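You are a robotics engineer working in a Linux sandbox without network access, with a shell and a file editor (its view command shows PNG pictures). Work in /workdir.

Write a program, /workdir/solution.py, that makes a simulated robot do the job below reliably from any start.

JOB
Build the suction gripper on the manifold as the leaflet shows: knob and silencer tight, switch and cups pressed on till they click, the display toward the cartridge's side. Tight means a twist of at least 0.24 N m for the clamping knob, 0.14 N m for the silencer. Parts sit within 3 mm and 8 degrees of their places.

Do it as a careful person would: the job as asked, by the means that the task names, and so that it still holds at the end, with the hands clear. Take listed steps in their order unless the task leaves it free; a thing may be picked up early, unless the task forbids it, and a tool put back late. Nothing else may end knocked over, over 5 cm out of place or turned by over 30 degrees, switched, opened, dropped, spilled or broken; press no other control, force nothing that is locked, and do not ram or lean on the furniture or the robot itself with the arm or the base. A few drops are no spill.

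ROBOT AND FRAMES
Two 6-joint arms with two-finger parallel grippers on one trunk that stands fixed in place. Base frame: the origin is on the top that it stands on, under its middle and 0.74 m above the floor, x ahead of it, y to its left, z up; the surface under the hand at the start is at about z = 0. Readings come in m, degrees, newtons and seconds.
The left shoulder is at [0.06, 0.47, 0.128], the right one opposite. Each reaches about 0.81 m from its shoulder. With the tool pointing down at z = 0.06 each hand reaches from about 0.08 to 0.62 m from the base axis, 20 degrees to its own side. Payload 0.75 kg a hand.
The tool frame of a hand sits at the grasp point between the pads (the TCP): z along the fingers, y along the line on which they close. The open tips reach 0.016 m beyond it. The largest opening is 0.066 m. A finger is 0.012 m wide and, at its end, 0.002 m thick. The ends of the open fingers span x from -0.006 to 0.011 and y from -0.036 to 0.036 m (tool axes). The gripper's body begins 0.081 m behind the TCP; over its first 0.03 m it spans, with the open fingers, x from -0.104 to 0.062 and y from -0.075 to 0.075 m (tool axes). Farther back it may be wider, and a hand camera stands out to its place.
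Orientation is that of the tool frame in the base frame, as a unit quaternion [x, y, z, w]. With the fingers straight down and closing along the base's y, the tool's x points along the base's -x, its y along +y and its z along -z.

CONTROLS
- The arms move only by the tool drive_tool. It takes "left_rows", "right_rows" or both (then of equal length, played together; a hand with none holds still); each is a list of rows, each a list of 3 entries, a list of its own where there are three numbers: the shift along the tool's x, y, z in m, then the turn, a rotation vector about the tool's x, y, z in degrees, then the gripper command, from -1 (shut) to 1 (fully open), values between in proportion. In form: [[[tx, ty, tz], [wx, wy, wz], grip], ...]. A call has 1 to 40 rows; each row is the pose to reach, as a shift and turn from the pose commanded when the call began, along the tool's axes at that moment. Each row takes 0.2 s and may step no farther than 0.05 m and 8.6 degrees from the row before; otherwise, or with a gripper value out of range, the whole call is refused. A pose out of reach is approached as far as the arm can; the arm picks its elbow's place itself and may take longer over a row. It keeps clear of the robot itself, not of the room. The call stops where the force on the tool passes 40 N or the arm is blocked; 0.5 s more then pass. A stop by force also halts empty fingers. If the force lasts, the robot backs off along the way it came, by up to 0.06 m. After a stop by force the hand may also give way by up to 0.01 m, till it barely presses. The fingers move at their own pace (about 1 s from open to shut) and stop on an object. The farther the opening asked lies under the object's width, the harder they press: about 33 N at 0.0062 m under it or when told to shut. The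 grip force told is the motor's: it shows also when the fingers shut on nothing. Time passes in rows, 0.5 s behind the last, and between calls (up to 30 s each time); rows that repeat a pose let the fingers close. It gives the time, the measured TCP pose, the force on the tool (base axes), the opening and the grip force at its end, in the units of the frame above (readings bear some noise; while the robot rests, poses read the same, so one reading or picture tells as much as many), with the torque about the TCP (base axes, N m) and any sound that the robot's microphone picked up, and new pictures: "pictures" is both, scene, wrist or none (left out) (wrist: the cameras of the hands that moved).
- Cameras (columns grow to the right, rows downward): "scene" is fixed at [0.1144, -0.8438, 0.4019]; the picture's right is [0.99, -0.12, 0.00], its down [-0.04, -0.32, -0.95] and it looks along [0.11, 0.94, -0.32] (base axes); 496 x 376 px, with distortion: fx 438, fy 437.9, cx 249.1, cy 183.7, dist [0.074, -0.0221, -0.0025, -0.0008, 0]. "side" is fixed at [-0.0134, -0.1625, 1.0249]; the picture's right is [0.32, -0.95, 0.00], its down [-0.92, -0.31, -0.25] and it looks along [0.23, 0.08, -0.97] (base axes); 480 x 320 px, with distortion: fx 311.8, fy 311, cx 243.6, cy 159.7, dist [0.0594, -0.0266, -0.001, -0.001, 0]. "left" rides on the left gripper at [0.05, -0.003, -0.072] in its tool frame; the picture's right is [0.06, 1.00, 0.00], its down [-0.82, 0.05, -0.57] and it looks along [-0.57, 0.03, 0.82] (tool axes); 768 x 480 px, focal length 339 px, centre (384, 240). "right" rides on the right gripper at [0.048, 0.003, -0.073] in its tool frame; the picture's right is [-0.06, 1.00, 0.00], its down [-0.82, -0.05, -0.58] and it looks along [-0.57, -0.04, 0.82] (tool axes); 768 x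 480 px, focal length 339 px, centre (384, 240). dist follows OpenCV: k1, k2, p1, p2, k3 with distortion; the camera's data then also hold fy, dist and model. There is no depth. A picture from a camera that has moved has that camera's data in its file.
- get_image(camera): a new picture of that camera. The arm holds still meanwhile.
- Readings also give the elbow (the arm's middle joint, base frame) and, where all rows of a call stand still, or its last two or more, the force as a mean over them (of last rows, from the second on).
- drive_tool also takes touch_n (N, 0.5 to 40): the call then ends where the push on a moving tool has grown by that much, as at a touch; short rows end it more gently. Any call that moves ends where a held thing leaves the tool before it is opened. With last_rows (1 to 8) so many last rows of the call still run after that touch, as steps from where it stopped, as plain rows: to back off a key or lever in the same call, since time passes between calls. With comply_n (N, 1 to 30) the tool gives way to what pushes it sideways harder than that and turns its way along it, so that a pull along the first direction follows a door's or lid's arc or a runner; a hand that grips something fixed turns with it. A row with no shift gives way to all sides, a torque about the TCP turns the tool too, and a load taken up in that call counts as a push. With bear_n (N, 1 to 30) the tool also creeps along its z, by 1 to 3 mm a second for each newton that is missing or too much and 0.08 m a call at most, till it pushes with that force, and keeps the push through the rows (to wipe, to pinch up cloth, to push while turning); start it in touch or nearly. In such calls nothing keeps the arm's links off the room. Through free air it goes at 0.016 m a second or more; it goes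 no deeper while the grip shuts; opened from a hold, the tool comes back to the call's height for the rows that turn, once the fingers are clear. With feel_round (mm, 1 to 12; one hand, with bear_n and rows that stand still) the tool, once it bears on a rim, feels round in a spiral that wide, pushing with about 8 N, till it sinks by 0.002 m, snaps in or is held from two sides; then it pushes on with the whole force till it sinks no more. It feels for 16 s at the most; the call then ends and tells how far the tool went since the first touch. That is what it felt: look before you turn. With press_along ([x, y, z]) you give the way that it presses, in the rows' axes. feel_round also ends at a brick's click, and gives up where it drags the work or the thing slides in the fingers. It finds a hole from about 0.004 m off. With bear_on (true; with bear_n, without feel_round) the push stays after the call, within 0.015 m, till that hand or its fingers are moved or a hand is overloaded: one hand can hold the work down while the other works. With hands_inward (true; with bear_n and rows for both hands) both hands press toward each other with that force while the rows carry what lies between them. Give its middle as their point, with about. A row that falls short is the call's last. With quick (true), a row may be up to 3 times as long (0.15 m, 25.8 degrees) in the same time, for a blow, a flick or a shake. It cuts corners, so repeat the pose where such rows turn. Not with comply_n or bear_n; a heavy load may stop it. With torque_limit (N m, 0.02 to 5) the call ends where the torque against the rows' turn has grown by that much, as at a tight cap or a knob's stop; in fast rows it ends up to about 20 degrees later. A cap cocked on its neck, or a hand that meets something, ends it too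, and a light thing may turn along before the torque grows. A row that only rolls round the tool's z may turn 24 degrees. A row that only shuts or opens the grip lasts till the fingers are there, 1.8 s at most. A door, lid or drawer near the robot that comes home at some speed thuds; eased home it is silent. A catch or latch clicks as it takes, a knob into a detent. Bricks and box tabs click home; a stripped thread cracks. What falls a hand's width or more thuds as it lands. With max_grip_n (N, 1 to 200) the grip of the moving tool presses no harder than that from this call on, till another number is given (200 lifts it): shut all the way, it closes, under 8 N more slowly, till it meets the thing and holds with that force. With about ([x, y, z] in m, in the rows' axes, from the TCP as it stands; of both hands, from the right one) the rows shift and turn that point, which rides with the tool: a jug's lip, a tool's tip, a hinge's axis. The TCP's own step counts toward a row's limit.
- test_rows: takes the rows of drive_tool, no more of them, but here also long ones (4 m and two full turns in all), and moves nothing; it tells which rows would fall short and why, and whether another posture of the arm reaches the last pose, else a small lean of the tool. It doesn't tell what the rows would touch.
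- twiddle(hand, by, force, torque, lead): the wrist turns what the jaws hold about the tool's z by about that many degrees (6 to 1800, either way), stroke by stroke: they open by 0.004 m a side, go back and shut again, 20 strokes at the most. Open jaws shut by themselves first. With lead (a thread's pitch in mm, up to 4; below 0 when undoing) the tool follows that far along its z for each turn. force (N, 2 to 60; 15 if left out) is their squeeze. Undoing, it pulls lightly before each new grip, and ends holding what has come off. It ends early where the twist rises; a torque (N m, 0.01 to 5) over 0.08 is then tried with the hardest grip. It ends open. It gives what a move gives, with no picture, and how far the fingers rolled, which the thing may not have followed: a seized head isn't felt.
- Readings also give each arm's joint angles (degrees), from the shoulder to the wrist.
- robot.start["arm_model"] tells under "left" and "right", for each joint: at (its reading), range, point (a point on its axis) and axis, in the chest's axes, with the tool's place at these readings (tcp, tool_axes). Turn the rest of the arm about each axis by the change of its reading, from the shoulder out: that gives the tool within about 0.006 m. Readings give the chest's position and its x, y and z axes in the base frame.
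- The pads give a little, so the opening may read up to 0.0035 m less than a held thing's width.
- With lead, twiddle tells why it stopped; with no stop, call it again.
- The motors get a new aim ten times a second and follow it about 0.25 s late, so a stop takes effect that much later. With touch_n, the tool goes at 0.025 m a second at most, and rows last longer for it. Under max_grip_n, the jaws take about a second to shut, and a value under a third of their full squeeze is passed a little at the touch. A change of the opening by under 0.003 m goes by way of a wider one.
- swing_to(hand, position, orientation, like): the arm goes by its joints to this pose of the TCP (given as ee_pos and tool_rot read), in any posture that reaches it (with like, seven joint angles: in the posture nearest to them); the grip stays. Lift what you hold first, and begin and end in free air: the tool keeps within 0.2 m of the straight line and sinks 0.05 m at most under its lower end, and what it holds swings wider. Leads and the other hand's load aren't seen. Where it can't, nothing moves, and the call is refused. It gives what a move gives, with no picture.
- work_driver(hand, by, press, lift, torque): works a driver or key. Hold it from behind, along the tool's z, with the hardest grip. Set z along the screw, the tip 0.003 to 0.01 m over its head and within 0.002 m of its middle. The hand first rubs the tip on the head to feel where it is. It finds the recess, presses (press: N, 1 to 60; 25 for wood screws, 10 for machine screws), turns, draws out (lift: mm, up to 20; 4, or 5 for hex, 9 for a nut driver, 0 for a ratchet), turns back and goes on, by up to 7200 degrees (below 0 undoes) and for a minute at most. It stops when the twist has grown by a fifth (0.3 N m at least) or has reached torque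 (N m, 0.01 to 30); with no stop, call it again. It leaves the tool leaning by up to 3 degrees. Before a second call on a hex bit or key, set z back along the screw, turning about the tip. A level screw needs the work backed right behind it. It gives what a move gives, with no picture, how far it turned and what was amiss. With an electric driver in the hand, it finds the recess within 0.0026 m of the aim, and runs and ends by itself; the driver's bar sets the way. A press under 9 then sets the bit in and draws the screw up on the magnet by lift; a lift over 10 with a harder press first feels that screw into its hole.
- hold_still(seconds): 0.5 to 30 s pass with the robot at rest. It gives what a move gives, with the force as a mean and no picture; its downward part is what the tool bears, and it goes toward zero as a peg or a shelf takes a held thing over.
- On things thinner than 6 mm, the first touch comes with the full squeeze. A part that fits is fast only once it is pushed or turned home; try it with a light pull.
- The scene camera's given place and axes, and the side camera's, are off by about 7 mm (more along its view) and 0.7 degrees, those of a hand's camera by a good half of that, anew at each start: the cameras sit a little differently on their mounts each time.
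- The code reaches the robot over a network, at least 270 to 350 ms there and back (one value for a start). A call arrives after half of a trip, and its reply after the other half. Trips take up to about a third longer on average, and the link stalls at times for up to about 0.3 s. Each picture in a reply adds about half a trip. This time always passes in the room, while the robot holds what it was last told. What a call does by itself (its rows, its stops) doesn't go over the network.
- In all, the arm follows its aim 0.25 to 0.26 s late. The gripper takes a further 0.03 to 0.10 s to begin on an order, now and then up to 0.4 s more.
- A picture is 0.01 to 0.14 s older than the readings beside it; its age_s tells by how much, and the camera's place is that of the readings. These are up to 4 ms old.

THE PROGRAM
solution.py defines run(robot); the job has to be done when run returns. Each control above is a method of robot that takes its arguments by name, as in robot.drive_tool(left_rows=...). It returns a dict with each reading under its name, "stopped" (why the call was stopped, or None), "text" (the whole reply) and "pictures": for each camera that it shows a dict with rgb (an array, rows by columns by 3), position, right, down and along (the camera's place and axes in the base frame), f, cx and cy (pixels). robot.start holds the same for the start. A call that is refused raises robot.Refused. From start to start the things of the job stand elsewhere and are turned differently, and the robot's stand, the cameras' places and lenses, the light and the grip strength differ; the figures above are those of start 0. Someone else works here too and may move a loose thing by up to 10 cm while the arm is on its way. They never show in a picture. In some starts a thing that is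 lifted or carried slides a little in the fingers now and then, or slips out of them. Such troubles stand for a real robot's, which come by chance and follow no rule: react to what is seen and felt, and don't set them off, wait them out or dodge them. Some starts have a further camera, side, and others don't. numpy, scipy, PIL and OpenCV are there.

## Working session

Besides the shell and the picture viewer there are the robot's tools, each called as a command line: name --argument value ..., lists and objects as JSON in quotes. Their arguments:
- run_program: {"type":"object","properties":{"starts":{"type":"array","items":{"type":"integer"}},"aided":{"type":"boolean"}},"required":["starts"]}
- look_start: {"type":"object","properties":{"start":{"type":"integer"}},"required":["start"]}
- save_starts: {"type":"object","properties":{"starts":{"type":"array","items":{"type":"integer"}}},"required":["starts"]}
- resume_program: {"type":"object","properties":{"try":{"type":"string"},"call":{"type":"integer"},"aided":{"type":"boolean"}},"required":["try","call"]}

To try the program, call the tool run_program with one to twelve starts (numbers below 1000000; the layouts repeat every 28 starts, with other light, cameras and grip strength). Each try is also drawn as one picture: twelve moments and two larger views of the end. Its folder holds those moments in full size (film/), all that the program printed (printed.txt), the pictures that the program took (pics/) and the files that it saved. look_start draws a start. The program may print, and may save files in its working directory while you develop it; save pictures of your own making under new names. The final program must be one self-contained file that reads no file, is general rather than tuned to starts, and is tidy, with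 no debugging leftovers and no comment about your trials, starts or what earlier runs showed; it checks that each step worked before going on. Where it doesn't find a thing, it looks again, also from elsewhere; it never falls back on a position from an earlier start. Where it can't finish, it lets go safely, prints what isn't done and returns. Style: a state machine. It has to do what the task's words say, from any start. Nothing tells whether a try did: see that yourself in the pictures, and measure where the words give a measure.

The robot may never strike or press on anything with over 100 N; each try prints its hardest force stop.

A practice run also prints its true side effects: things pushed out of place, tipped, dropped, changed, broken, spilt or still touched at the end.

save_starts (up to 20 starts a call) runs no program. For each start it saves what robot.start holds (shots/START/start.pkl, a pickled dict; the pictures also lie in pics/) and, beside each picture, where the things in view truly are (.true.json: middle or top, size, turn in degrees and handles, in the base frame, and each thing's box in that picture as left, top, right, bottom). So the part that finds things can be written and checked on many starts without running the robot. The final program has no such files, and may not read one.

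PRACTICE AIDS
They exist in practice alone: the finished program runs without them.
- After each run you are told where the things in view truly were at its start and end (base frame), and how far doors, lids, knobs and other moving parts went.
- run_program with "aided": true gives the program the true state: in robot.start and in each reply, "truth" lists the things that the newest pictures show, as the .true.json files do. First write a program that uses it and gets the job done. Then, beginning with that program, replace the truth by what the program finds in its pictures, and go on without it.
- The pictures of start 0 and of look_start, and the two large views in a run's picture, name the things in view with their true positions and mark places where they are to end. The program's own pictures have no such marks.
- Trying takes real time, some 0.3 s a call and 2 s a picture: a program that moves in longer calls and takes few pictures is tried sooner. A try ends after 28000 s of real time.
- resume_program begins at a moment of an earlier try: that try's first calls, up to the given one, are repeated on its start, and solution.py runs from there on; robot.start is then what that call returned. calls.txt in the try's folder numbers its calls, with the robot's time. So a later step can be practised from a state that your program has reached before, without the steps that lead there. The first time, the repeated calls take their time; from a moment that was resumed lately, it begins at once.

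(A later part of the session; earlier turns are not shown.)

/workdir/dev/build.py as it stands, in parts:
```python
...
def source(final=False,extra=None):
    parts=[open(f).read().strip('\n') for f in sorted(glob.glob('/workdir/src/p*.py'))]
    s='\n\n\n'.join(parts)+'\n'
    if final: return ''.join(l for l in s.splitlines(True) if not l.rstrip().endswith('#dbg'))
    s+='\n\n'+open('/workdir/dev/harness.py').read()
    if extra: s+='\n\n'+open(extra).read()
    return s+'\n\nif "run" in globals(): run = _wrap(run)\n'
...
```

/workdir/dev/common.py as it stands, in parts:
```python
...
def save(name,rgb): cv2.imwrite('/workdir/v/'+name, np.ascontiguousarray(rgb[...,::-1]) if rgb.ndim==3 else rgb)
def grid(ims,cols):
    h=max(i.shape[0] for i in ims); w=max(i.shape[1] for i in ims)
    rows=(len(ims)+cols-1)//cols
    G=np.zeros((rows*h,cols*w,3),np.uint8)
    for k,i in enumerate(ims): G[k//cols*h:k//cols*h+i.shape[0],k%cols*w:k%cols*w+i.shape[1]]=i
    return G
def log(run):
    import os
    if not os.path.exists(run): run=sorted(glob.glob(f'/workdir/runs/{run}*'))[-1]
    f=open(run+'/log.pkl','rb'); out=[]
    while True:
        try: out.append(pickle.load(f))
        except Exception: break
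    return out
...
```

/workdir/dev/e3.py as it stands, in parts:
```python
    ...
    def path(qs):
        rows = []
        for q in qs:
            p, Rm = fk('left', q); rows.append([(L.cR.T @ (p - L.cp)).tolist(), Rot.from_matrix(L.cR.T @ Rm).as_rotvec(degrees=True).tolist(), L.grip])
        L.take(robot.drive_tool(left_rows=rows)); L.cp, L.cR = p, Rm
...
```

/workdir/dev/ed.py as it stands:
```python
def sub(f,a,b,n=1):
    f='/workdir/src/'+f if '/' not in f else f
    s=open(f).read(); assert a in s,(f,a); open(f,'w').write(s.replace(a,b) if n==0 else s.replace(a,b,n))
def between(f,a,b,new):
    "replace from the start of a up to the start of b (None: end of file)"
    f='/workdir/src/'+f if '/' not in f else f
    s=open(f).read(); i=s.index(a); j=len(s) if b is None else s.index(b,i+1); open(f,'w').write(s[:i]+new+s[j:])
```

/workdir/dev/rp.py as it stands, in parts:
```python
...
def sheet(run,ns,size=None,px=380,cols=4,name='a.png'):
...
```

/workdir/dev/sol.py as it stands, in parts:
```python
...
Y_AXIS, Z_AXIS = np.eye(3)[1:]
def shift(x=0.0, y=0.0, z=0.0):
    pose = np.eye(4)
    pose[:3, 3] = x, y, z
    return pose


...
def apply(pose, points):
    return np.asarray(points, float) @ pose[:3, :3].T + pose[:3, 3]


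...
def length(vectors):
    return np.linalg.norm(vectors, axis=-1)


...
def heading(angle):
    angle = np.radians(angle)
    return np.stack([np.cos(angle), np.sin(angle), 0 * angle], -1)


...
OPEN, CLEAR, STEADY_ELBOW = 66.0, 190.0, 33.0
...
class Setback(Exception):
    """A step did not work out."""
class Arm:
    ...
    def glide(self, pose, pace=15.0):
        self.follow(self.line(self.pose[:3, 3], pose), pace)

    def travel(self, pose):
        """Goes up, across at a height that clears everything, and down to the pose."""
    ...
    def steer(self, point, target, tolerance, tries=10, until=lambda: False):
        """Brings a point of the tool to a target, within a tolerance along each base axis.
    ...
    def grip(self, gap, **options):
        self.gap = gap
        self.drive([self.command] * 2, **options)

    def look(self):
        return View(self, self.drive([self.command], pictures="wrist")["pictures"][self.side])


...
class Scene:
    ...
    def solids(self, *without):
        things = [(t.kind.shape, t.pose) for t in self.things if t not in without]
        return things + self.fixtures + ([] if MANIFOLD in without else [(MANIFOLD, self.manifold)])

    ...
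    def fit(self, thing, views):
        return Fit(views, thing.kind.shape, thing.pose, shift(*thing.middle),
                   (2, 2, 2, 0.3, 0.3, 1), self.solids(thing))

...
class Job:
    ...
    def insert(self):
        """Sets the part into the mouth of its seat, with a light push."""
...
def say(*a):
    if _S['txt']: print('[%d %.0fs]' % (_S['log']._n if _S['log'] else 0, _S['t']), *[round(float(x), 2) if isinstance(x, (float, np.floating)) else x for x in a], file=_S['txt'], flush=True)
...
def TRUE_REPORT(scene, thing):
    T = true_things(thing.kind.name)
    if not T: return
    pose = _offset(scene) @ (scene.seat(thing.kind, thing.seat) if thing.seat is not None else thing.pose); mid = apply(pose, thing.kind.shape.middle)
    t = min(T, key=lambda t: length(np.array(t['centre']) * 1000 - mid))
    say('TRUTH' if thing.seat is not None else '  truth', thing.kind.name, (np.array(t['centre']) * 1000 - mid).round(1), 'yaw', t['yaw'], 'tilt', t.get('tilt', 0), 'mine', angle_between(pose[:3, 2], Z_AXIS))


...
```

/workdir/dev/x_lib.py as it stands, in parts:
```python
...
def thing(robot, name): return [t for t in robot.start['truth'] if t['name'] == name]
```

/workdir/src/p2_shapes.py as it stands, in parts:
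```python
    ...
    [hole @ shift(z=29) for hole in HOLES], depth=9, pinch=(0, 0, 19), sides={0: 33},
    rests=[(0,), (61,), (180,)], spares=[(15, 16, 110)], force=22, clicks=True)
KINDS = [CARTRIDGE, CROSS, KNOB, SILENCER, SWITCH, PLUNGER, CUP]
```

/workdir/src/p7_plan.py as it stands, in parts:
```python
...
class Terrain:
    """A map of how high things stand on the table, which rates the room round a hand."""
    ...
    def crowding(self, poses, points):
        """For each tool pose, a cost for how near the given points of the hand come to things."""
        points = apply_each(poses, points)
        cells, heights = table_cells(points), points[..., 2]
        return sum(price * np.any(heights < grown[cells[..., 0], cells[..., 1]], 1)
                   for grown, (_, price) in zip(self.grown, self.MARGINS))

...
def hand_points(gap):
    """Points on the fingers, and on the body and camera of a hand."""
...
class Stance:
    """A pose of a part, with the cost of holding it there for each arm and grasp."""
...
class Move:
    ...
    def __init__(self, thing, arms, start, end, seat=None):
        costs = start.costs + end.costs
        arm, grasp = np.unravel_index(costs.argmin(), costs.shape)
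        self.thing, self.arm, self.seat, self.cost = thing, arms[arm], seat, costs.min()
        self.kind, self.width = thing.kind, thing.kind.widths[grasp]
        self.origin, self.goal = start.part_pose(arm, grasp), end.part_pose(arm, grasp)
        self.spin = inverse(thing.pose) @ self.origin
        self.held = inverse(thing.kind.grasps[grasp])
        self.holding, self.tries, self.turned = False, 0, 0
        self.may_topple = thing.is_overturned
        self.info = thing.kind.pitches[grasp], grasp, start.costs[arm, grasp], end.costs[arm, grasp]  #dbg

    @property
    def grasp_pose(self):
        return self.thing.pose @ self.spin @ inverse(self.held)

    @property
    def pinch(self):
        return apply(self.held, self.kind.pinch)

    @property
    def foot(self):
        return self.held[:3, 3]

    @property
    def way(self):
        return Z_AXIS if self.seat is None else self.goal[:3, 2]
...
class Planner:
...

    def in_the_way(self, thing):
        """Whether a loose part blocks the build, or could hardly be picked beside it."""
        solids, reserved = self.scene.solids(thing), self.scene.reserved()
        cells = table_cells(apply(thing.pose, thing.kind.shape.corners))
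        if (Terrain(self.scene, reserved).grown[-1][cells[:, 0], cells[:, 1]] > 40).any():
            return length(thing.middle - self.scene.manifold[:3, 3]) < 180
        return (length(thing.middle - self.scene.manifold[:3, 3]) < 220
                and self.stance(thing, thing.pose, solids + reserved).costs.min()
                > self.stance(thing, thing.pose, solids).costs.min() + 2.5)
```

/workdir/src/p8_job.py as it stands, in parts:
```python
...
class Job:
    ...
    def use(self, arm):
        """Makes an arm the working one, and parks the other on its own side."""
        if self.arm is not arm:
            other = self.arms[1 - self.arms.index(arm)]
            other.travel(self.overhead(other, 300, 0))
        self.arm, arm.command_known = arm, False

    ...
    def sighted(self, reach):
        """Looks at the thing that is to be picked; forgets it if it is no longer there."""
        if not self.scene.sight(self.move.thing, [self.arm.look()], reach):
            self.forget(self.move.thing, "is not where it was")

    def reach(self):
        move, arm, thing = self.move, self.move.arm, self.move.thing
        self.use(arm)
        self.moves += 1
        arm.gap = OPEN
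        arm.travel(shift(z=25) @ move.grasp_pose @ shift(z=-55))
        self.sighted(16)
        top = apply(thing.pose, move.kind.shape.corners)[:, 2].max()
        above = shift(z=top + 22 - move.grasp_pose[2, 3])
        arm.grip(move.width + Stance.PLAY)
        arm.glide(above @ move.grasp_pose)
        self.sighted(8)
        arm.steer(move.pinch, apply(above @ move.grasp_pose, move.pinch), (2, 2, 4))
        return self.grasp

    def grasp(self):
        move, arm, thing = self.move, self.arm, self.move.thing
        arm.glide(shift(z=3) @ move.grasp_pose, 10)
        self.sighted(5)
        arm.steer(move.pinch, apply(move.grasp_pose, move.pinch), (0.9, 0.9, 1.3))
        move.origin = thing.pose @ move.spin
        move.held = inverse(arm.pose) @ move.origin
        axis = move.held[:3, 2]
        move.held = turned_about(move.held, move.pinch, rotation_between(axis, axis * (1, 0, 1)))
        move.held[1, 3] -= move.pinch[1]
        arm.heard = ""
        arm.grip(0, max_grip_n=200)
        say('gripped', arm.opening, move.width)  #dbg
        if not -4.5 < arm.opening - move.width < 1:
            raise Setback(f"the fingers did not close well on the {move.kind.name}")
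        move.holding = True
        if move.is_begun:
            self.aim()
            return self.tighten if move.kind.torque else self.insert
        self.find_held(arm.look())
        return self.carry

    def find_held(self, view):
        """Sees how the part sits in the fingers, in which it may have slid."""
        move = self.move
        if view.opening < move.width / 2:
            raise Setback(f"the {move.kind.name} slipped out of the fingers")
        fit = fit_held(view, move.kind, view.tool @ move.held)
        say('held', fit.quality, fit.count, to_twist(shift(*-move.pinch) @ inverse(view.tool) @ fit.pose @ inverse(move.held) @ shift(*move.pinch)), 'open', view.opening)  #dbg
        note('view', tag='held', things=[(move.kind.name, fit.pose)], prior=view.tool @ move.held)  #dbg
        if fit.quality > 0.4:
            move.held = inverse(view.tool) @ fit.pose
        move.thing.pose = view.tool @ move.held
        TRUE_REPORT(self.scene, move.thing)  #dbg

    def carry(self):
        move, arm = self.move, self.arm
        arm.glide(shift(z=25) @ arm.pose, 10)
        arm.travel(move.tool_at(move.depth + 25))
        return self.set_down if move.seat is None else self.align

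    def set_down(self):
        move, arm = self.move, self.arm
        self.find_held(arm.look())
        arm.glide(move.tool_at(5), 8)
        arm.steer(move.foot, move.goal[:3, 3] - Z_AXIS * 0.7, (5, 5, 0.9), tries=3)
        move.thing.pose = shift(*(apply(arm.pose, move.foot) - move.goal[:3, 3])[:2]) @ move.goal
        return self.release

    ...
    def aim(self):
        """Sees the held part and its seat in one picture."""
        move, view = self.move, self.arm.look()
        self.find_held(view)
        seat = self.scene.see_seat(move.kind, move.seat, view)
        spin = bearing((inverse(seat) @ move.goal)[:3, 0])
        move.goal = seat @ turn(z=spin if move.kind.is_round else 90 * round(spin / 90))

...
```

```bash
cd /workdir; for s in 68 70 58; do echo == $s; grep "FLIP\|PLAN cup\|SETBACK\|DROP cup\|gripped" runs/036_start$s/dbg.txt | awk '/FLIP/{f=1} f' | sed 's/  */ /g' | cut -c1-125 | grep -v "SETBACK the fingers\|SETBACK test" | head -24; done
```

```text
== 68
[644 1226s] FLIP cup 61 0.6 [22.5 81. 0.16 0.44]
[655 1244s] gripped 30.4 33.0
[674 1284s] FLIP cup 147 3.48 [-97.5 34. 2. 1.48]
[686 1305s] gripped 31.9 33.0
[705 1344s] FLIPPED cup
[705 1344s] PLAN cup right seat 0 cost 0.59 [22.5 81. 0.18 0.41] from [ 437.89 -126.87 12.74] to [429.04 43.14 99. ]
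[722 1374s] gripped 30.1 33.0
[727 1382s] DROP cup [433.02 -60.97 188.39]
[738 1407s] PLAN cup right seat 0 cost 0.61 [22.5 81. 0.2 0.41] from [ 70.89 -183.37 13.69] to [429.04 43.14 99. ]
[749 1431s] gripped 30.7 33.0
[781 1474s] PLAN cup right seat 1 cost 0.05 [ 7.5 75. 0.02 0.03] from [ 354.97 -426.19 13.95] to [428.59 -53.03 99. ]
[795 1501s] gripped 30.1 33.0
[800 1510s] DROP cup [ 371.83 -343.06 188.75]
[811 1534s] PLAN cup left seat None cost 15.43 [135. 186. 1.59 1.65] from [121.5 85.37 14.54] to [ 213.68 -169.04 17.1 ]
[824 1567s] gripped 27.9 16.0
[827 1572s] PLAN cup left seat None cost 15.45 [135. 186. 1.61 1.65] from [122.35 86.2 11.78] to [ 213.68 -169.04 17.1 ]
[839 1598s] gripped 27.9 16.0
[842 1603s] PLAN cup left seat None cost 15.51 [135. 186. 1.67 1.65] from [123.44 86.76 11.85] to [ 213.68 -169.04 17.1 ]
[855 1634s] gripped 27.3 16.0
[858 1639s] PLAN cup right seat None cost 15.73 [-127.5 168. 2.09 1.49] from [ 506.26 -126.96 13.13] to [ 207.35 -180. 17.1 ]
[871 1672s] gripped 27.9 16.0
[874 1678s] PLAN cup right seat None cost 15.74 [-127.5 168. 2.1 1.49] from [122.75 87.83 11.92] to [ 207.35 -180. 17.1 ]
[887 1707s] gripped 27.9 16.0
[890 1712s] PLAN cup right seat None cost 15.74 [-127.5 168. 2.11 1.49] from [122.84 89.62 14.45] to [ 207.35 -180. 17.1 ]
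== 70
[831 1657s] FLIP cup 61 0.57 [-30. 60. 0.27 0.3 ]
[842 1676s] gripped 30.4 33.0
[862 1718s] FLIP cup 147 6.25 [-97.5 34. 4.88 1.37]
[875 1747s] gripped 32.8 33.0
[894 1790s] FLIPPED cup
[894 1790s] PLAN cup left seat 0 cost 0.13 [ 7.5 75. 0.1 0.03] from [444.55 4.64 13.19] to [420.82 199.34 99. ]
[908 1817s] gripped 31.2 33.0
[928 1849s] PLAN cup left seat 1 cost 0.29 [15. 78. 0.14 0.14] from [ 142.68 -158.22 12.24] to [420.96 103.22 99. ]
[939 1872s] gripped 30.4 33.0
[944 1881s] DROP cup [225.49 -77.33 192.4 ]
[1002 2005s] PLAN cup left seat 1 cost 2.18 [37.5 87. 0.43 1.76] from [502.3 -74.65 13.28] to [420.96 103.22 99. ]
[1013 2037s] gripped 29.6 33.0
[1036 2070s] PLAN cup right seat None cost 14.73 [135. 186. 1.6 1.97] from [ 226.39 -167.63 11.63] to [ 226.32 -100.96 17.1 ]
[1048 2099s] gripped 27.2 16.0
[1051 2104s] PLAN cup right seat None cost 14.76 [135. 186. 1.63 1.97] from [ 224.37 -165.6 11.9 ] to [ 226.32 -100.96 17.1 ]
[1063 2128s] gripped 28.0 16.0
[1066 2133s] PLAN cup right seat None cost 14.79 [135. 186. 1.66 1.97] from [ 223.29 -165.58 11.87] to [ 226.32 -100.96 17.1 
[1077 2155s] gripped 27.6 16.0
[1080 2160s] PLAN cup right seat None cost 14.79 [135. 186. 1.66 1.97] from [-17.11 -93.6 14. ] to [ 226.32 -100.96 17.1 ]
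[1092 2190s] gripped 28.0 16.0
[1095 2195s] PLAN cup right seat None cost 14.8 [135. 186. 1.67 1.97] from [ 222.1 -166.96 12.02] to [ 226.32 -100.96 17.1 ]
[1109 2227s] gripped 28.0 16.0
[1112 2232s] PLAN cup right seat None cost 14.95 [-127.5 168. 2.26 1.53] from [-17.96 -90.95 13.39] to [ 226.32 -100.96 17.1 
[1126 2262s] gripped 28.0 16.0
== 58
[638 1244s] FLIP cup 61 0.56 [30. 84. 0.27 0.29]
[649 1265s] gripped 30.6 33.0
[668 1306s] FLIP cup 147 2.7 [-97.5 34. 1.22 1.48]
[680 1334s] gripped 32.6 33.0
[698 1372s] FLIPPED cup
[698 1372s] PLAN cup left seat 0 cost 0.1 [ 7.5 75. 0.07 0.03] from [425.79 204.15 12.85] to [380.55 143.01 99. ]
[709 1395s] gripped 30.3 33.0
[725 1420s] PLAN cup right seat 1 cost 0.43 [15. 78. 0.07 0.36] from [ 219.82 -163.54 15.11] to [378.89 46.98 99. ]
[738 1446s] gripped 30.6 33.0
[743 1455s] DROP cup [ 270.58 -100.06 190.1 ]
[754 1480s] PLAN cup right seat 1 cost 0.43 [15. 78. 0.07 0.36] from [ 241.75 -287.98 14.47] to [378.89 46.98 99. ]
[766 1504s] gripped 30.6 33.0
[786 1537s] PLAN cup right seat 2 cost 1.31 [30. 84. 0.4 0.91] from [143.37 -13.97 13.94] to [284.29 144.68 99. ]
[797 1558s] gripped 30.6 33.0
[802 1567s] DROP cup [229.91 86.29 183.29]
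[813 1592s] PLAN cup left seat 2 cost 1.11 [22.5 81. 0.7 0.41] from [195.88 105.41 13.44] to [284.29 144.68 99. ]
[827 1627s] gripped 29.9 33.0
[843 1654s] PLAN cup right seat None cost 15.38 [135. 186. 1.6 1.99] from [122.53 -81.48 13.78] to [195.35 -90. 17.1 ]
[855 1680s] gripped 27.2 16.0
[858 1684s] PLAN cup right seat None cost 15.45 [135. 186. 1.67 1.99] from [123.64 -80.13 12.04] to [195.35 -90. 17.1 ]
[870 1709s] gripped 27.9 16.0
[873 1714s] PLAN cup left seat None cost 15.85 [-127.5 168. 2.1 1.75] from [123.95 -79.91 12.99] to [119.67 100.96 17.1 ]
[889 1747s] gripped 12.2 16.0
[910 1790s] PLAN cup left seat 3 cost 3.15 [-22.5 63. 1.14 2.01] from [128.21 92.81 13.53] to [282.63 48.63 99. ]
```

```bash
cd /workdir && awk -F'[[ ]' '$2>=811 && $2<=824' runs/036_start68/dbg.txt | sed 's/  */ /g' | cut -c1-120; cd dev; python3 - <<'EOF'
from rp import *
run='/workdir/runs/036_start68'
L=log(run)
for n,name,kw,r in L[817:826]:
    if 'left_ee_pos' in r: print(n,np.round(np.array(r['left_ee_pos'])*1000,1),r['left_wrist_force'],r['left_opening'],list(r['pictures']))
ns=[n for n,name,kw,r in L[815:826] if r['pictures']]
ims=sheet(run,ns[-2:],size=(234,90,300,240),px=450,name=None)
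run='/workdir/runs/036_start58'; L=log(run)
ns=[n for n,name,kw,r in L[880:892] if r['pictures']]
ims+=sheet(run,ns[-2:],size=(234,90,300,240),px=450,name=None)
save('a.png',grid(ims,4))
EOF
```

```text
[811 1534s] find cup 1.89 [ 503.63 -487.28 12.64]
[811 1534s] THINGS cup(120,88,15|180) cup(506,-121,13|180) cup(506,-482,13|180) missing []
[811 1534s] STATE choose cup
[811 1534s] PLAN cup left seat None cost 15.43 [135. 186. 1.59 1.65] from [121.5 85.37 14.54] to [ 213.68 -169.04 17.1 ]
[811 1534s] STATE reach cup
[817 1556s] sight cup 0.89 0.86 118 [1.14 0. 0. ] [-0.75 1.02 -3.22 -0.13 -0.13 -0. ]
[820 1561s] sight cup 0.98 0.83 118 [0.57 0. 0. ] [-0.09 -0.05 0.18 -0.09 0.05 -0. ]
[820 1561s] steer [-0.12 0.27 -0.09] [ 1. -1. 1. -1. -1.]
[820 1561s] STATE grasp cup
[822 1564s] sight cup 0.98 0.82 101 [0. 0. 0.] [-0.02 -0.14 0.29 -0.01 -0.08 0. ]
[822 1564s] steer [ 0.16 -0.99 -2. ] [ 0.52 1. 1. -1. -1. ]
[823 1565s] steer [ 0.04 -0.07 -0.68] [ 0.52 1. 1. -1. -1. ]
[824 1567s] gripped 27.9 16.0
[824 1567s] SETBACK the fingers did not close well on the cup
[824 1567s] STATE recover cup
817 [148.4  51.1  94.1] [-1.8, 7.8, -1.2] 0.066 ['left']
818 [148.5  50.8  93.3] [-2.3, 9.1, -0.1] 0.0301 []
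819 [129.8  84.9  49.2] [2.6, -7.9, -1.2] 0.0301 []
820 [129.7  85.   49.3] [3.0, -8.3, -1.5] 0.0301 ['left']
821 [129.4  86.1  30. ] [0.3, -1.4, 1.5] 0.0301 []
822 [129.2  86.2  29.8] [-0.6, -1.1, 1.4] 0.0301 ['left']
823 [129.3  85.4  28.5] [-0.2, -1.3, 1.5] 0.0301 []
824 [129.3  85.5  28.3] [-1.4, 2.1, 4.2] 0.0279 []
825 [129.3  85.5  28.2] [-0.2, 2.2, 4.1] 0.0279 []
```

View /workdir/v/a.png

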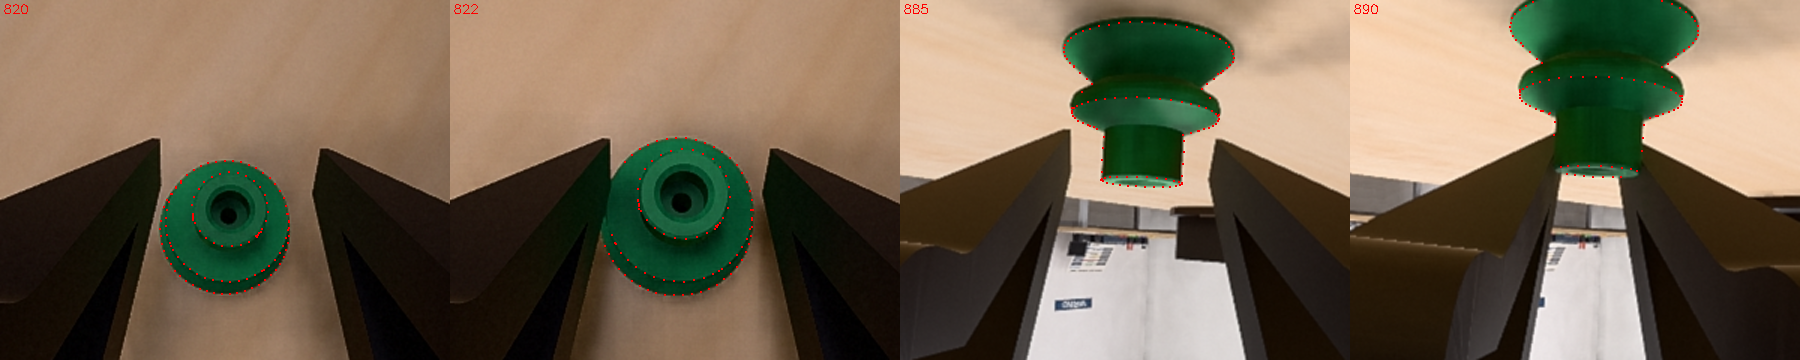

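```bash
cd /workdir && python3 - <<'EOF'
import sys; sys.path.insert(0,'/workdir/dev')
from ed import *
sub('p2_shapes.py','spares=[(15, 16, 110)]','spares=[(11, 30, 110)]')
EOF
grep "FLIP\|PLAN cup\|SETBACK\|DROP cup\|gripped\|THINGS" runs/036_start67/dbg.txt | awk '/FLIP/{f=1} f' | sed 's/  */ /g' | cut -c1-125 | head -30 | tail -19; n=$(grep "passed its limit" runs/036_start67/dbg.txt | head -1 | awk -F'[[ ]' '{print $2}'); awk -F'[[ ]' -v n=$n '$2>=n-3 && $2<=n+48' runs/036_start67/dbg.txt | grep -v "steer\|STATE" | sed 's/  */ /g' | cut -c1-125
```

```text
[815 1606s] THINGS cup(102,22,14|0) cup(224,-155,13|0) cup(133,92,15|180) cup(282,176,14|60) missing []
[815 1606s] PLAN cup left seat 0 cost 0.56 [22.5 81. 0.16 0.4 ] from [ 219.91 -154.42 13.48] to [425.52 97.53 99. ]
[827 1632s] gripped 29.2 33.0
[842 1657s] PLAN cup right seat 1 cost 1.47 [30. 84. 0.55 0.92] from [99.4 23.23 13.7 ] to [424.72 1.36 99. ]
[856 1687s] gripped 30.2 33.0
[861 1697s] DROP cup [278.64 10.72 185.72]
[861 1697s] SETBACK test drop of the cup
[873 1725s] THINGS cup(133,92,15|180) cup(282,176,14|60) cup(312,5,14|59) missing []
[873 1725s] PLAN cup left seat 1 cost 6.63 [22.5 82. 5.72 0.91] from [309.27 4.85 13.63] to [424.72 1.36 99. ]
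[892 1765s] gripped 32.6 33.0
[895 1770s] SETBACK stopped in row 5 (left hand): the force on the tool passed its limit at 40 N (the readings are from after
[920 1815s] SETBACK the cup did not go home
[945 1858s] SETBACK the cup did not go home
[964 1894s] SETBACK the cup did not go home
[978 1920s] SETBACK the cup is not where it was
[989 1944s] THINGS cup(133,92,15|180) cup(282,176,14|60) cup(304,1,13|0) missing []
[989 1944s] PLAN cup right seat 1 cost 0.27 [15. 78. 0.16 0.12] from [300.51 1.62 13.45] to [424.72 1.36 99. ]
[1001 1972s] gripped 30.2 33.0
[1031 2020s] SETBACK the cup did not go home
[892 1765s] gripped 32.6 33.0
[893 1766s] held 0.86 80 [ 2.53 0.05 0.11 0.28 -0.06 -0.71] open 32.6
[893 1766s] truth cup [-0. 1.3 -0. ] yaw -94.0 tilt 59 mine 58.99
[895 1770s] >> drive_tool stopped in row 5 (left hand): the force on the tool passed its limit at 40 N (the readings are from
[895 1770s] SETBACK stopped in row 5 (left hand): the force on the tool passed its limit at 40 N (the readings are from after
[901 1782s] held 0.13 80 [-0.76 -0.17 -0.2 0.05 -0.2 -0.16] open 32.6
[901 1782s] truth cup [ 6.8 -5.4 2.6] yaw 2.0 tilt 43 mine 0.21
[901 1782s] base 0.87 82 [0.78 0.11 0.31 0.04 0.29 0. ] [0.87 0.87 0.49 0.38 0.85]
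[903 1786s] held 0.18 79 [ 0.59 -0.3 0.69 0.07 -0.17 -0.19] open 32.6
[903 1786s] truth cup [ 6.7 -5.1 3. ] yaw 1.0 tilt 43 mine 0.29
[903 1786s] base 0.91 62 [ 0.73 -0.05 0.23 0.05 0.29 -0. ] [0.91 0.91 0.46 0.46 0.45]
[910 1795s] aligned [ 0.3 0.79 13.43 0.05 0.08 0.09] F [ 3.3 -2.9 0.4] open 32.6
[911 1796s] pushed 10.4 2.0 [-0.11 0.31 2.03 0.15 1.13 0.09] F [-0.3 -1.2 3.4] open 32.6
[912 1797s] pushed 3.0 0.0 [0.14 0.19 1.72 0.05 1.07 0.02] F [-1.2 1.1 5.1] open 32.6
[913 1799s] pushed 0.0 5.0 [0.61 0.04 1.73 0.15 1.13 0.09] F [-4. 4.4 9.5] open 32.6
[914 1802s] wiggled [ 1.26 0.41 1.64 0.18 1.12 -0.06] F [-2.7 2.4 6.7] open 32.6
[915 1803s] pushed 0.0 5.0 [ 1.81 0.21 1.34 0.22 1.02 -0.05] F [ 1.9 -3. 16.4] open 32.6
[916 1806s] wiggled [ 2.04 0.37 1.13 0.12 0.98 -0.07] F [-0.7 -0.3 13. ] open 32.4
[917 1807s] pushed 0.0 5.0 [ 1.47 0.62 0.53 0.18 1.12 -0.06] F [ 0.8 -0.4 16.7] open 32.6
[918 1810s] wiggled [-0.19 1.85 -2.74 0.43 1.72 0.04] F [ 2. -0.6 17.2] open 31.0
[919 1812s] pushed 0.0 5.0 [-0.53 2.03 -2.96 0.26 1.8 0.16] F [-0.9 1.3 19.1] open 31.0
[920 1815s] wiggled [-1.1 2.11 -4.44 0.39 2.09 0.19] F [-2. 3.7 18.3] open 30.1
[920 1815s] SETBACK the cup did not go home
[925 1824s] held 0.24 72 [-0.33 -1.01 0.25 0.13 -0.17 -0.34] open 29.9
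[925 1824s] truth cup [ 4.7 -6.5 7.3] yaw 6.0 tilt 37 mine 0.31
[925 1824s] base 0.86 82 [-0.03 -0.09 0.33 0.08 0.26 -0. ] [0.86 0.81 0.58 0.83 0.85]
[927 1828s] held 0.22 74 [-6.3 0.35 -3.19 -0.03 -0.13 -0.05] open 29.9
[927 1828s] truth cup [ 5.2 -5.8 7.8] yaw 6.0 tilt 37 mine 0.27
[927 1828s] base 0.87 70 [-0.14 0.05 0.03 -0.11 -0.03 0. ] [0.88 0.81 0.55 0.87 0.42]
[933 1835s] aligned [-1.1 1.25 13.46 0.14 0.49 0.12] F [ 3. -4.1 0.4] open 29.9
[935 1837s] aligned [-2.02 -0.41 13.16 0.2 0.64 0.13] F [-0.7 1.2 -0.2] open 29.9
[936 1839s] pushed 10.2 2.0 [-3.27 -0.27 -1.4 0.42 2.08 0.04] F [-1.8 3. 0. ] open 29.9
[937 1840s] pushed 3.0 0.0 [-3. -0.68 -3.31 0.35 2.2 0.18] F [-2.7 3.4 1.3] open 29.9
[938 1842s] pushed 0.0 5.0 [-2.5 -0.86 -3.62 0.28 2.06 0.16] F [ 2.6 -2.4 7.7] open 29.9
[939 1845s] wiggled [-1.85 -1.18 -3.93 0.32 2.05 0.02] F [-0.8 0.6 7.7] open 29.9
[940 1846s] pushed 0.0 5.0 [-1.85 -1.45 -4.13 0.34 2.06 -0.08] F [ 2.8 -4.1 14.4] open 29.9
[941 1849s] wiggled [-2.15 -1.81 -4.22 0.47 2.09 -0.21] F [ 0.6 -0.7 12.1] open 29.9
[942 1850s] pushed 0.0 5.0 [-2.69 -2.15 -4.31 0.36 2.3 -0.08] F [ 2. -4.3 15.7] open 29.9
[943 1854s] wiggled [-3.28 -3.14 -4.49 0.59 2.39 -0.13] F [ 1.7 -1.6 17. ] open 29.9
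```

```bash
cd /workdir; awk -F'[[ ]' '$2>=1005 && $2<=1031' runs/036_start67/dbg.txt | grep -v "steer\|STATE" | sed 's/  */ /g' | cut -c1-110 | sed -n '1,9p;$p'; for s in 57 71 65; do echo == $s; grep "FLIP\|PLAN\|STATE\|SETBACK stopped" runs/036_start$s/dbg.txt | awk '/PLAN|FLIP/{p=$0} /STATE/{st=$0} /SETBACK/{print p; print st; print substr($0,1,50)}' | sed 's/  */ /g' | cut -c1-125; done; echo == 60; grep "PLAN knob\|>>" runs/036_start60/dbg.txt | sed 's/  */ /g' | cut -c1-220 | tail -12 | head -4; grep "PLAN knob" runs/036_start60/dbg.txt | sed 's/  */ /g' | cut -c1-120 | tail -4;  echo; cat runs/0{25,30,33,34,35}_*/dbg.txt | awk '/STATE/{k=$5} / held /{q=int($4*10); if (q<6) c[k" "q]++} END{for(i in c) print i,c[i]}' | sort | tr '\n' ';'
```

```text
[1005 1980s] held 0.29 73 [ 4.76 -1.82 2.98 0.2 -0.18 -0.24] open 30.2
[1005 1980s] truth cup [-3.7 -3.8 0.5] yaw -64.0 tilt 27 mine 0.47
[1005 1980s] base 0.92 83 [ 0.38 0.57 0.27 -0.18 0.03 0. ] [0.92 0.89 0.91 0.65 0.86]
[1007 1984s] held 0.31 74 [ 5.02 -1.85 2.93 0.03 -0.71 -0.07] open 30.2
[1007 1984s] truth cup [-3.6 -4.1 0.5] yaw -64.0 tilt 27 mine 0.13
[1007 1984s] base 0.8 54 [ 0.29 0.82 0.35 -0.18 0.02 -0. ] [0.68 0.32 0.8 0.49 0.36]
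[1010 1988s] aligned [-0.78 -0.52 11.5 -0.1 0.11 -0.06] F [ 0.8 1.4 -0.2] open 30.2
[1021 2000s] aligned [-0.96 -0.19 14.69 -0.19 0.01 0.31] F [-2.5 -3.5 -2. ] open 30.2
[1022 2002s] pushed 11.7 2.0 [-0.99 -0.26 2.27 -0.35 1.09 0.32] F [-0.7 -1.6 3.8] open 30.2
[1031 2020s] SETBACK the cup did not go home
== 57
[1063 2139s] PLAN cup left seat None cost 14.81 [135. 186. 1.6 1.65] from [129.97 145.87 10.7 ] to [ 213.68 -169.04 17.1 ]
[1063 2139s] STATE reach cup
[1069 2154s] SETBACK stopped in row 5 (left hand):
== 71
[619 1248s] FLIP cup 147 45.19 [105. 114. 44.66 0.54]
[619 1248s] STATE reach cup
[628 1274s] SETBACK stopped in row 6 (left hand): 
[657 1322s] FLIP cup 147 46.25 [-97.5 34. 44.88 1.37]
[664 1335s] STATE grasp cup
[671 1344s] SETBACK stopped in row 1 (left hand): 
[676 1352s] FLIP cup 147 51.22 [105. 114. 50.68 0.54]
[676 1352s] STATE reach cup
[685 1372s] SETBACK stopped in row 1 (left hand): 
== 65
[729 1420s] PLAN plunger left seat 3 cost 47.41 [37.5 87. 45.78 1.62] from [379.99 81.07 76.01] to [324.73 0.37 58. ]
[738 1438s] STATE grasp plunger
[749 1450s] SETBACK stopped in row 1 (left hand): 
== 60
[237 515s] PLAN knob left seat None cost 52.07 [-37.5 57. 44.56 0.44] from [ 43.43 -44.68 17.34] to [242. 204. 0.]
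[248 546s] >> drive_tool left hand out of reach, approached as far as the arm can: row 1 (row 1: the arm would meet the robot's body; short by 0.005 m and 1.0 degrees)
[253 554s] PLAN knob left seat None cost 52.15 [37.5 87. 44.33 0.74] from [ 42.38 -44.34 16.63] to [242. 204. 0.]
[262 573s] >> drive_tool left hand out of reach, approached as far as the arm can: row 2 (row 2: the arm would meet the robot's body; short by 0.008 m and 0.0 degrees)
[267 581s] PLAN knob left seat None cost 58.07 [-37.5 57. 50.55 0.44] from [ 43.8 -43.59 18.28] to [242. 204. 0.]
[281 608s] PLAN knob left seat None cost 58.15 [37.5 87. 50.33 0.74] from [ 42.47 -44.23 16.48] to [242. 204. 0.]
[295 635s] PLAN knob right seat None cost 59.56 [67.5 99. 43.91 0.1 ] from [ 43.68 -43.73 18.51] to [ 146.31 -226. 14.1 
[307 662s] PLAN knob right seat None cost 60.0 [-67.5 45. 44.02 0.44] from [ 43.14 -44.47 19.26] to [ 146.31 -226. 14.1 

cup 0 4;knob 4 2;knob 5 76;plunger 0 4;plunger 4 2;silencer 5 1;
```

```bash
cd /workdir && grep " held 0.0" runs/0{25,30,33,34,35}_*/dbg.txt | sed 's/  */ /g; s/runs.//; s/.dbg.txt//' | cut -c1-110;  awk -F'[[ ]' '$2>=1060 && $2<=1072' runs/036_start57/dbg.txt | sed 's/  */ /g' | cut -c1-110; cd dev; python3 - <<'EOF'
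from rp import *
run='/workdir/runs/036_start57'
L=log(run)
for n,name,kw,r in L[1063:1071]:
    if 'left_ee_pos' in r: print(n,name,np.round(np.array(r['left_ee_pos'])*1000,1),r['left_wrist_force'],r['left_wrist_torque'],r['left_opening'],len(kw.get('left_rows',[])))
ns=[n for n,name,kw,r in L[1063:1100] if r['pictures']]
ims=sheet(run,ns[:1],px=500,name=None)
for run,a,b in (('036_start65',738,760),('036_start60',240,250),('036_start67',885,893)):
    run='/workdir/runs/'+run; L=log(run)
    ims+=sheet(run,[n for n,name,kw,r in L[a:b] if r['pictures']][-1:],px=500,name=None)
save('a.png',grid(ims,2))
EOF
```

```text
[1060 2134s] gripped 27.8 16.0
[1060 2134s] SETBACK the fingers did not close well on the cup
[1060 2134s] STATE recover cup
[1063 2139s] STATE choose cup
[1063 2139s] PLAN cup left seat None cost 14.81 [135. 186. 1.6 1.65] from [129.97 145.87 10.7 ] to [ 213.68 -1
[1063 2139s] STATE reach cup
[1067 2150s] sight cup 0.92 0.82 117 [-1.14 0. 0. ] [ 0.29 0.56 -1.14 -0.06 -0.11 -0. ]
[1069 2154s] >> drive_tool stopped in row 5 (left hand): the force on the tool passed its limit at 54 N (the r
[1069 2154s] SETBACK stopped in row 5 (left hand): the force on the tool passed its limit at 54 N (the reading
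[1069 2154s] STATE recover cup
1063 drive_tool [132.9 138.2 183. ] [0.7, -0.6, -2.7] [-0.08, -0.11, -0.01] 0.0297 7
1064 drive_tool [132.8 137.7 185.3] [0.3, -1.2, -1.3] [-0.09, -0.02, 0.07] 0.0658 3
1065 swing_to [132.7 137.7 185.5] [1.4, -1.8, 0.1] [-0.12, -0.01, 0.03] 0.0658 0
1066 drive_tool [176.2 124.7  94.5] [-1.7, -0.5, 25.9] [-0.81, -3.79, 0.24] 0.0658 9
1067 drive_tool [176.1 124.7  94.4] [-2.3, -1.0, 25.3] [-0.76, -3.79, 0.29] 0.0658 1
1068 drive_tool [176.  125.2  94.1] [-3.3, 1.3, 26.1] [-0.92, -3.88, 0.3] 0.0297 2
1069 drive_tool [171.7 125.2  86. ] [-2.7, 3.9, -0.1] [-0.03, -0.12, 0.01] 0.0297 7
1070 drive_tool [171.8 125.1  86.5] [-2.0, 3.3, -0.1] [-0.04, -0.12, 0.0] 0.0297 2
```

View /workdir/v/a.png

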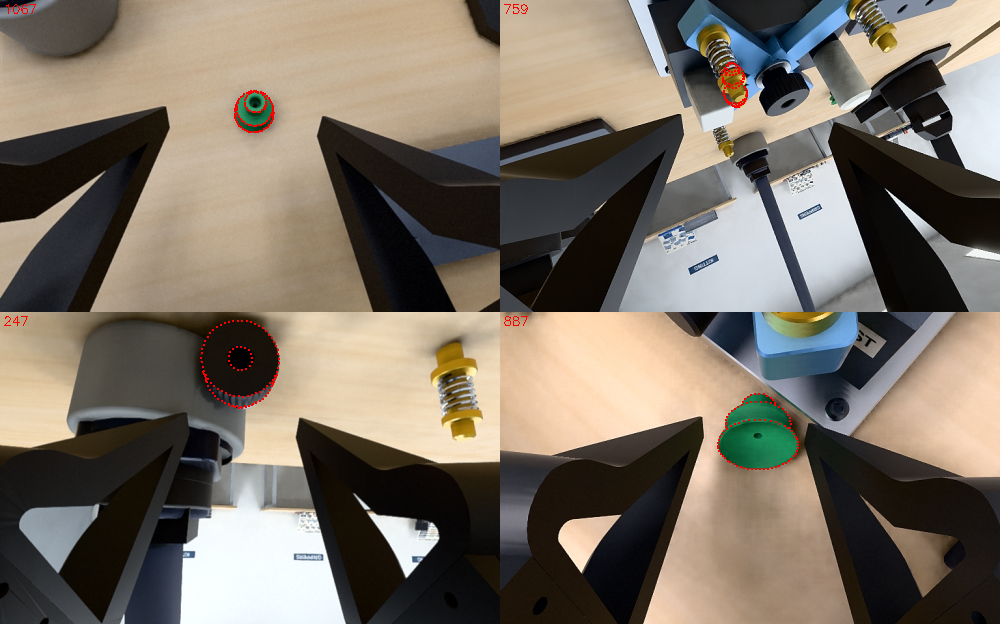

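```bash
cd /workdir && cat > /tmp/e.py <<'EOF'
import sys; sys.path.insert(0,'/workdir/dev')
from ed import *
sub('p7_plan.py','''    def in_the_way(self, thing):''','''    def way_in(self, move):
        """Where the hand stops for its first look: behind the grasp if there is room, else over."""
        poses = np.array([shift(z=25) @ move.grasp_pose @ shift(z=-55),
                          shift(z=15) @ move.hover_pose])
        terrain = Terrain(self.scene, self.scene.solids(move.thing))
        return poses[terrain.crowding(poses, np.concatenate(hand_points(OPEN))).argmin()]

    def way_out(self, move):
        """The level shift, mostly none, after which a picked part can be lifted straight up."""
        shifts = np.concatenate([heading(np.arange(12) * 30) * far for far in range(0, 50, 10)])
        poses = np.array([shift(*aside + Z_AXIS * 25) @ move.arm.pose for aside in shifts])
        points = np.concatenate([apply(move.held, move.kind.shape.corners),
                                 *hand_points(move.width)])
        terrain = Terrain(self.scene, self.scene.solids(move.thing))
        return shifts[(terrain.crowding(poses, points) + length(shifts) / 4).argmin()]

    def in_the_way(self, thing):''')
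sub('p7_plan.py','''    @property
    def pinch(self):''','''    @property
    def hover_pose(self):
        top = apply(self.thing.pose, self.kind.shape.corners)[:, 2].max()
        return shift(z=top + 22 - self.grasp_pose[2, 3]) @ self.grasp_pose

    @property
    def pinch(self):''')
sub('p7_plan.py','''        self.holding, self.tries, self.turned = False, 0, 0
''','''        self.holding, self.tries, self.turned, self.best_fit = False, 0, 0, 0.0
''')
between('p8_job.py','''    def reach(self):''','''    def grasp(self):''','''    def reach(self):
        move, arm = self.move, self.move.arm
        self.use(arm)
        self.moves += 1
        arm.gap = OPEN
        arm.travel(self.planner.way_in(move))
        self.sighted(16)
        arm.grip(move.width + Stance.PLAY)
        arm.glide(move.hover_pose)
        self.sighted(8)
        arm.steer(move.pinch, apply(move.hover_pose, move.pinch), (2, 2, 4))
        return self.grasp

''')
sub('p8_job.py','''        self.find_held(arm.look())
        return self.carry

    def find_held(self, view):
        """Sees how the part sits in the fingers, in which it may have slid."""
''','''        self.find_held(arm.look())
        return self.draw_out

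    def find_held(self, view):
        """Sees how the part sits in the fingers, in which it may have slid; False if it can't."""
''')
sub('p8_job.py','''        TRUE_REPORT(self.scene, move.thing)  #dbg

    def carry(self):''','''        TRUE_REPORT(self.scene, move.thing)  #dbg
        move.best_fit = max(move.best_fit, fit.quality)
        return fit.quality >= min(move.best_fit / 2, 0.4)

    def draw_out(self):
        """Draws the picked part aside if the build hangs over it."""
        move, arm = self.move, self.arm
        if (aside := self.planner.way_out(move)).any():
            say('ASIDE', move.kind.name, aside)  #dbg
            arm.glide(shift(z=12) @ arm.pose, 6)
            arm.glide(shift(*aside) @ arm.pose, 8)
            move.origin = shift(*aside) @ move.origin
        return self.carry

    def carry(self):''')
sub('p8_job.py','''        self.find_held(view)
        seat = self''','''        if not self.find_held(view):
            move.tries += 1
            raise Setback(f"the {move.kind.name} has turned in the fingers")
        seat = self''')
EOF
python3 /tmp/e.py && python3 dev/build.py; for f in runs/036_*/dbg.txt; do grep "DROP\|PLAN\|SETBACK\|left the tool" $f | awk -v s=${f:14:2} '/DROP/{k=$4; printf "\n%s %s:", s, k; next} /PLAN/&&k{ if($4==k){ match($0,/\[[^]]*\] from/); split(substr($0,RSTART+1,RLENGTH-7),a," "); printf " %.0f", a[3]} else k=""} /SETBACK/&&k&&!/test drop/{printf "x"}'; done | tr '\n' ';'
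```

```text
2104 lines
;57 knob: 2 1 0;57 plunger: 0 1;57 plunger: 3 3;57 cup: 1 1;57 cup: 2 2x 2x 2x 2x 2x 2x 2x;58 cartridge: 2;58 switch: 2;58 plunger: 0 1 4;58 cup: 0 0;58 cup: 1 2x 2x 2 1;58 cup: 2x 2x 2x 2x;60 knob: 45x 44x 51x 50x 44x 44x;65 knob: 1x 1x 1x 1 2 0;65 switch: 1;65 plunger: 0 0 0 46x 46x 46x 46x 46x 46x 46x;67 cross: 1;67 switch: 1x 0 1 0;67 cup: 0 1;67 cup: 6xxxxx 0xxxxx;68 cartridge: 2;68 cross: 1;68 cup: 0 0;68 cup: 2x 2x 2x 2x 2x 2x;70 cross: 1;70 knob: 2 3 0;70 silencer: 5 0;70 switch: 0 0;70 cup: 0 2x 2x 2x 2x 2x 2x 2x;71 plunger: 1 1xxxx;71 cup: 1 1x 1 2;71 cup: 1 2x 2x 2x 2x 2x 2 0
```

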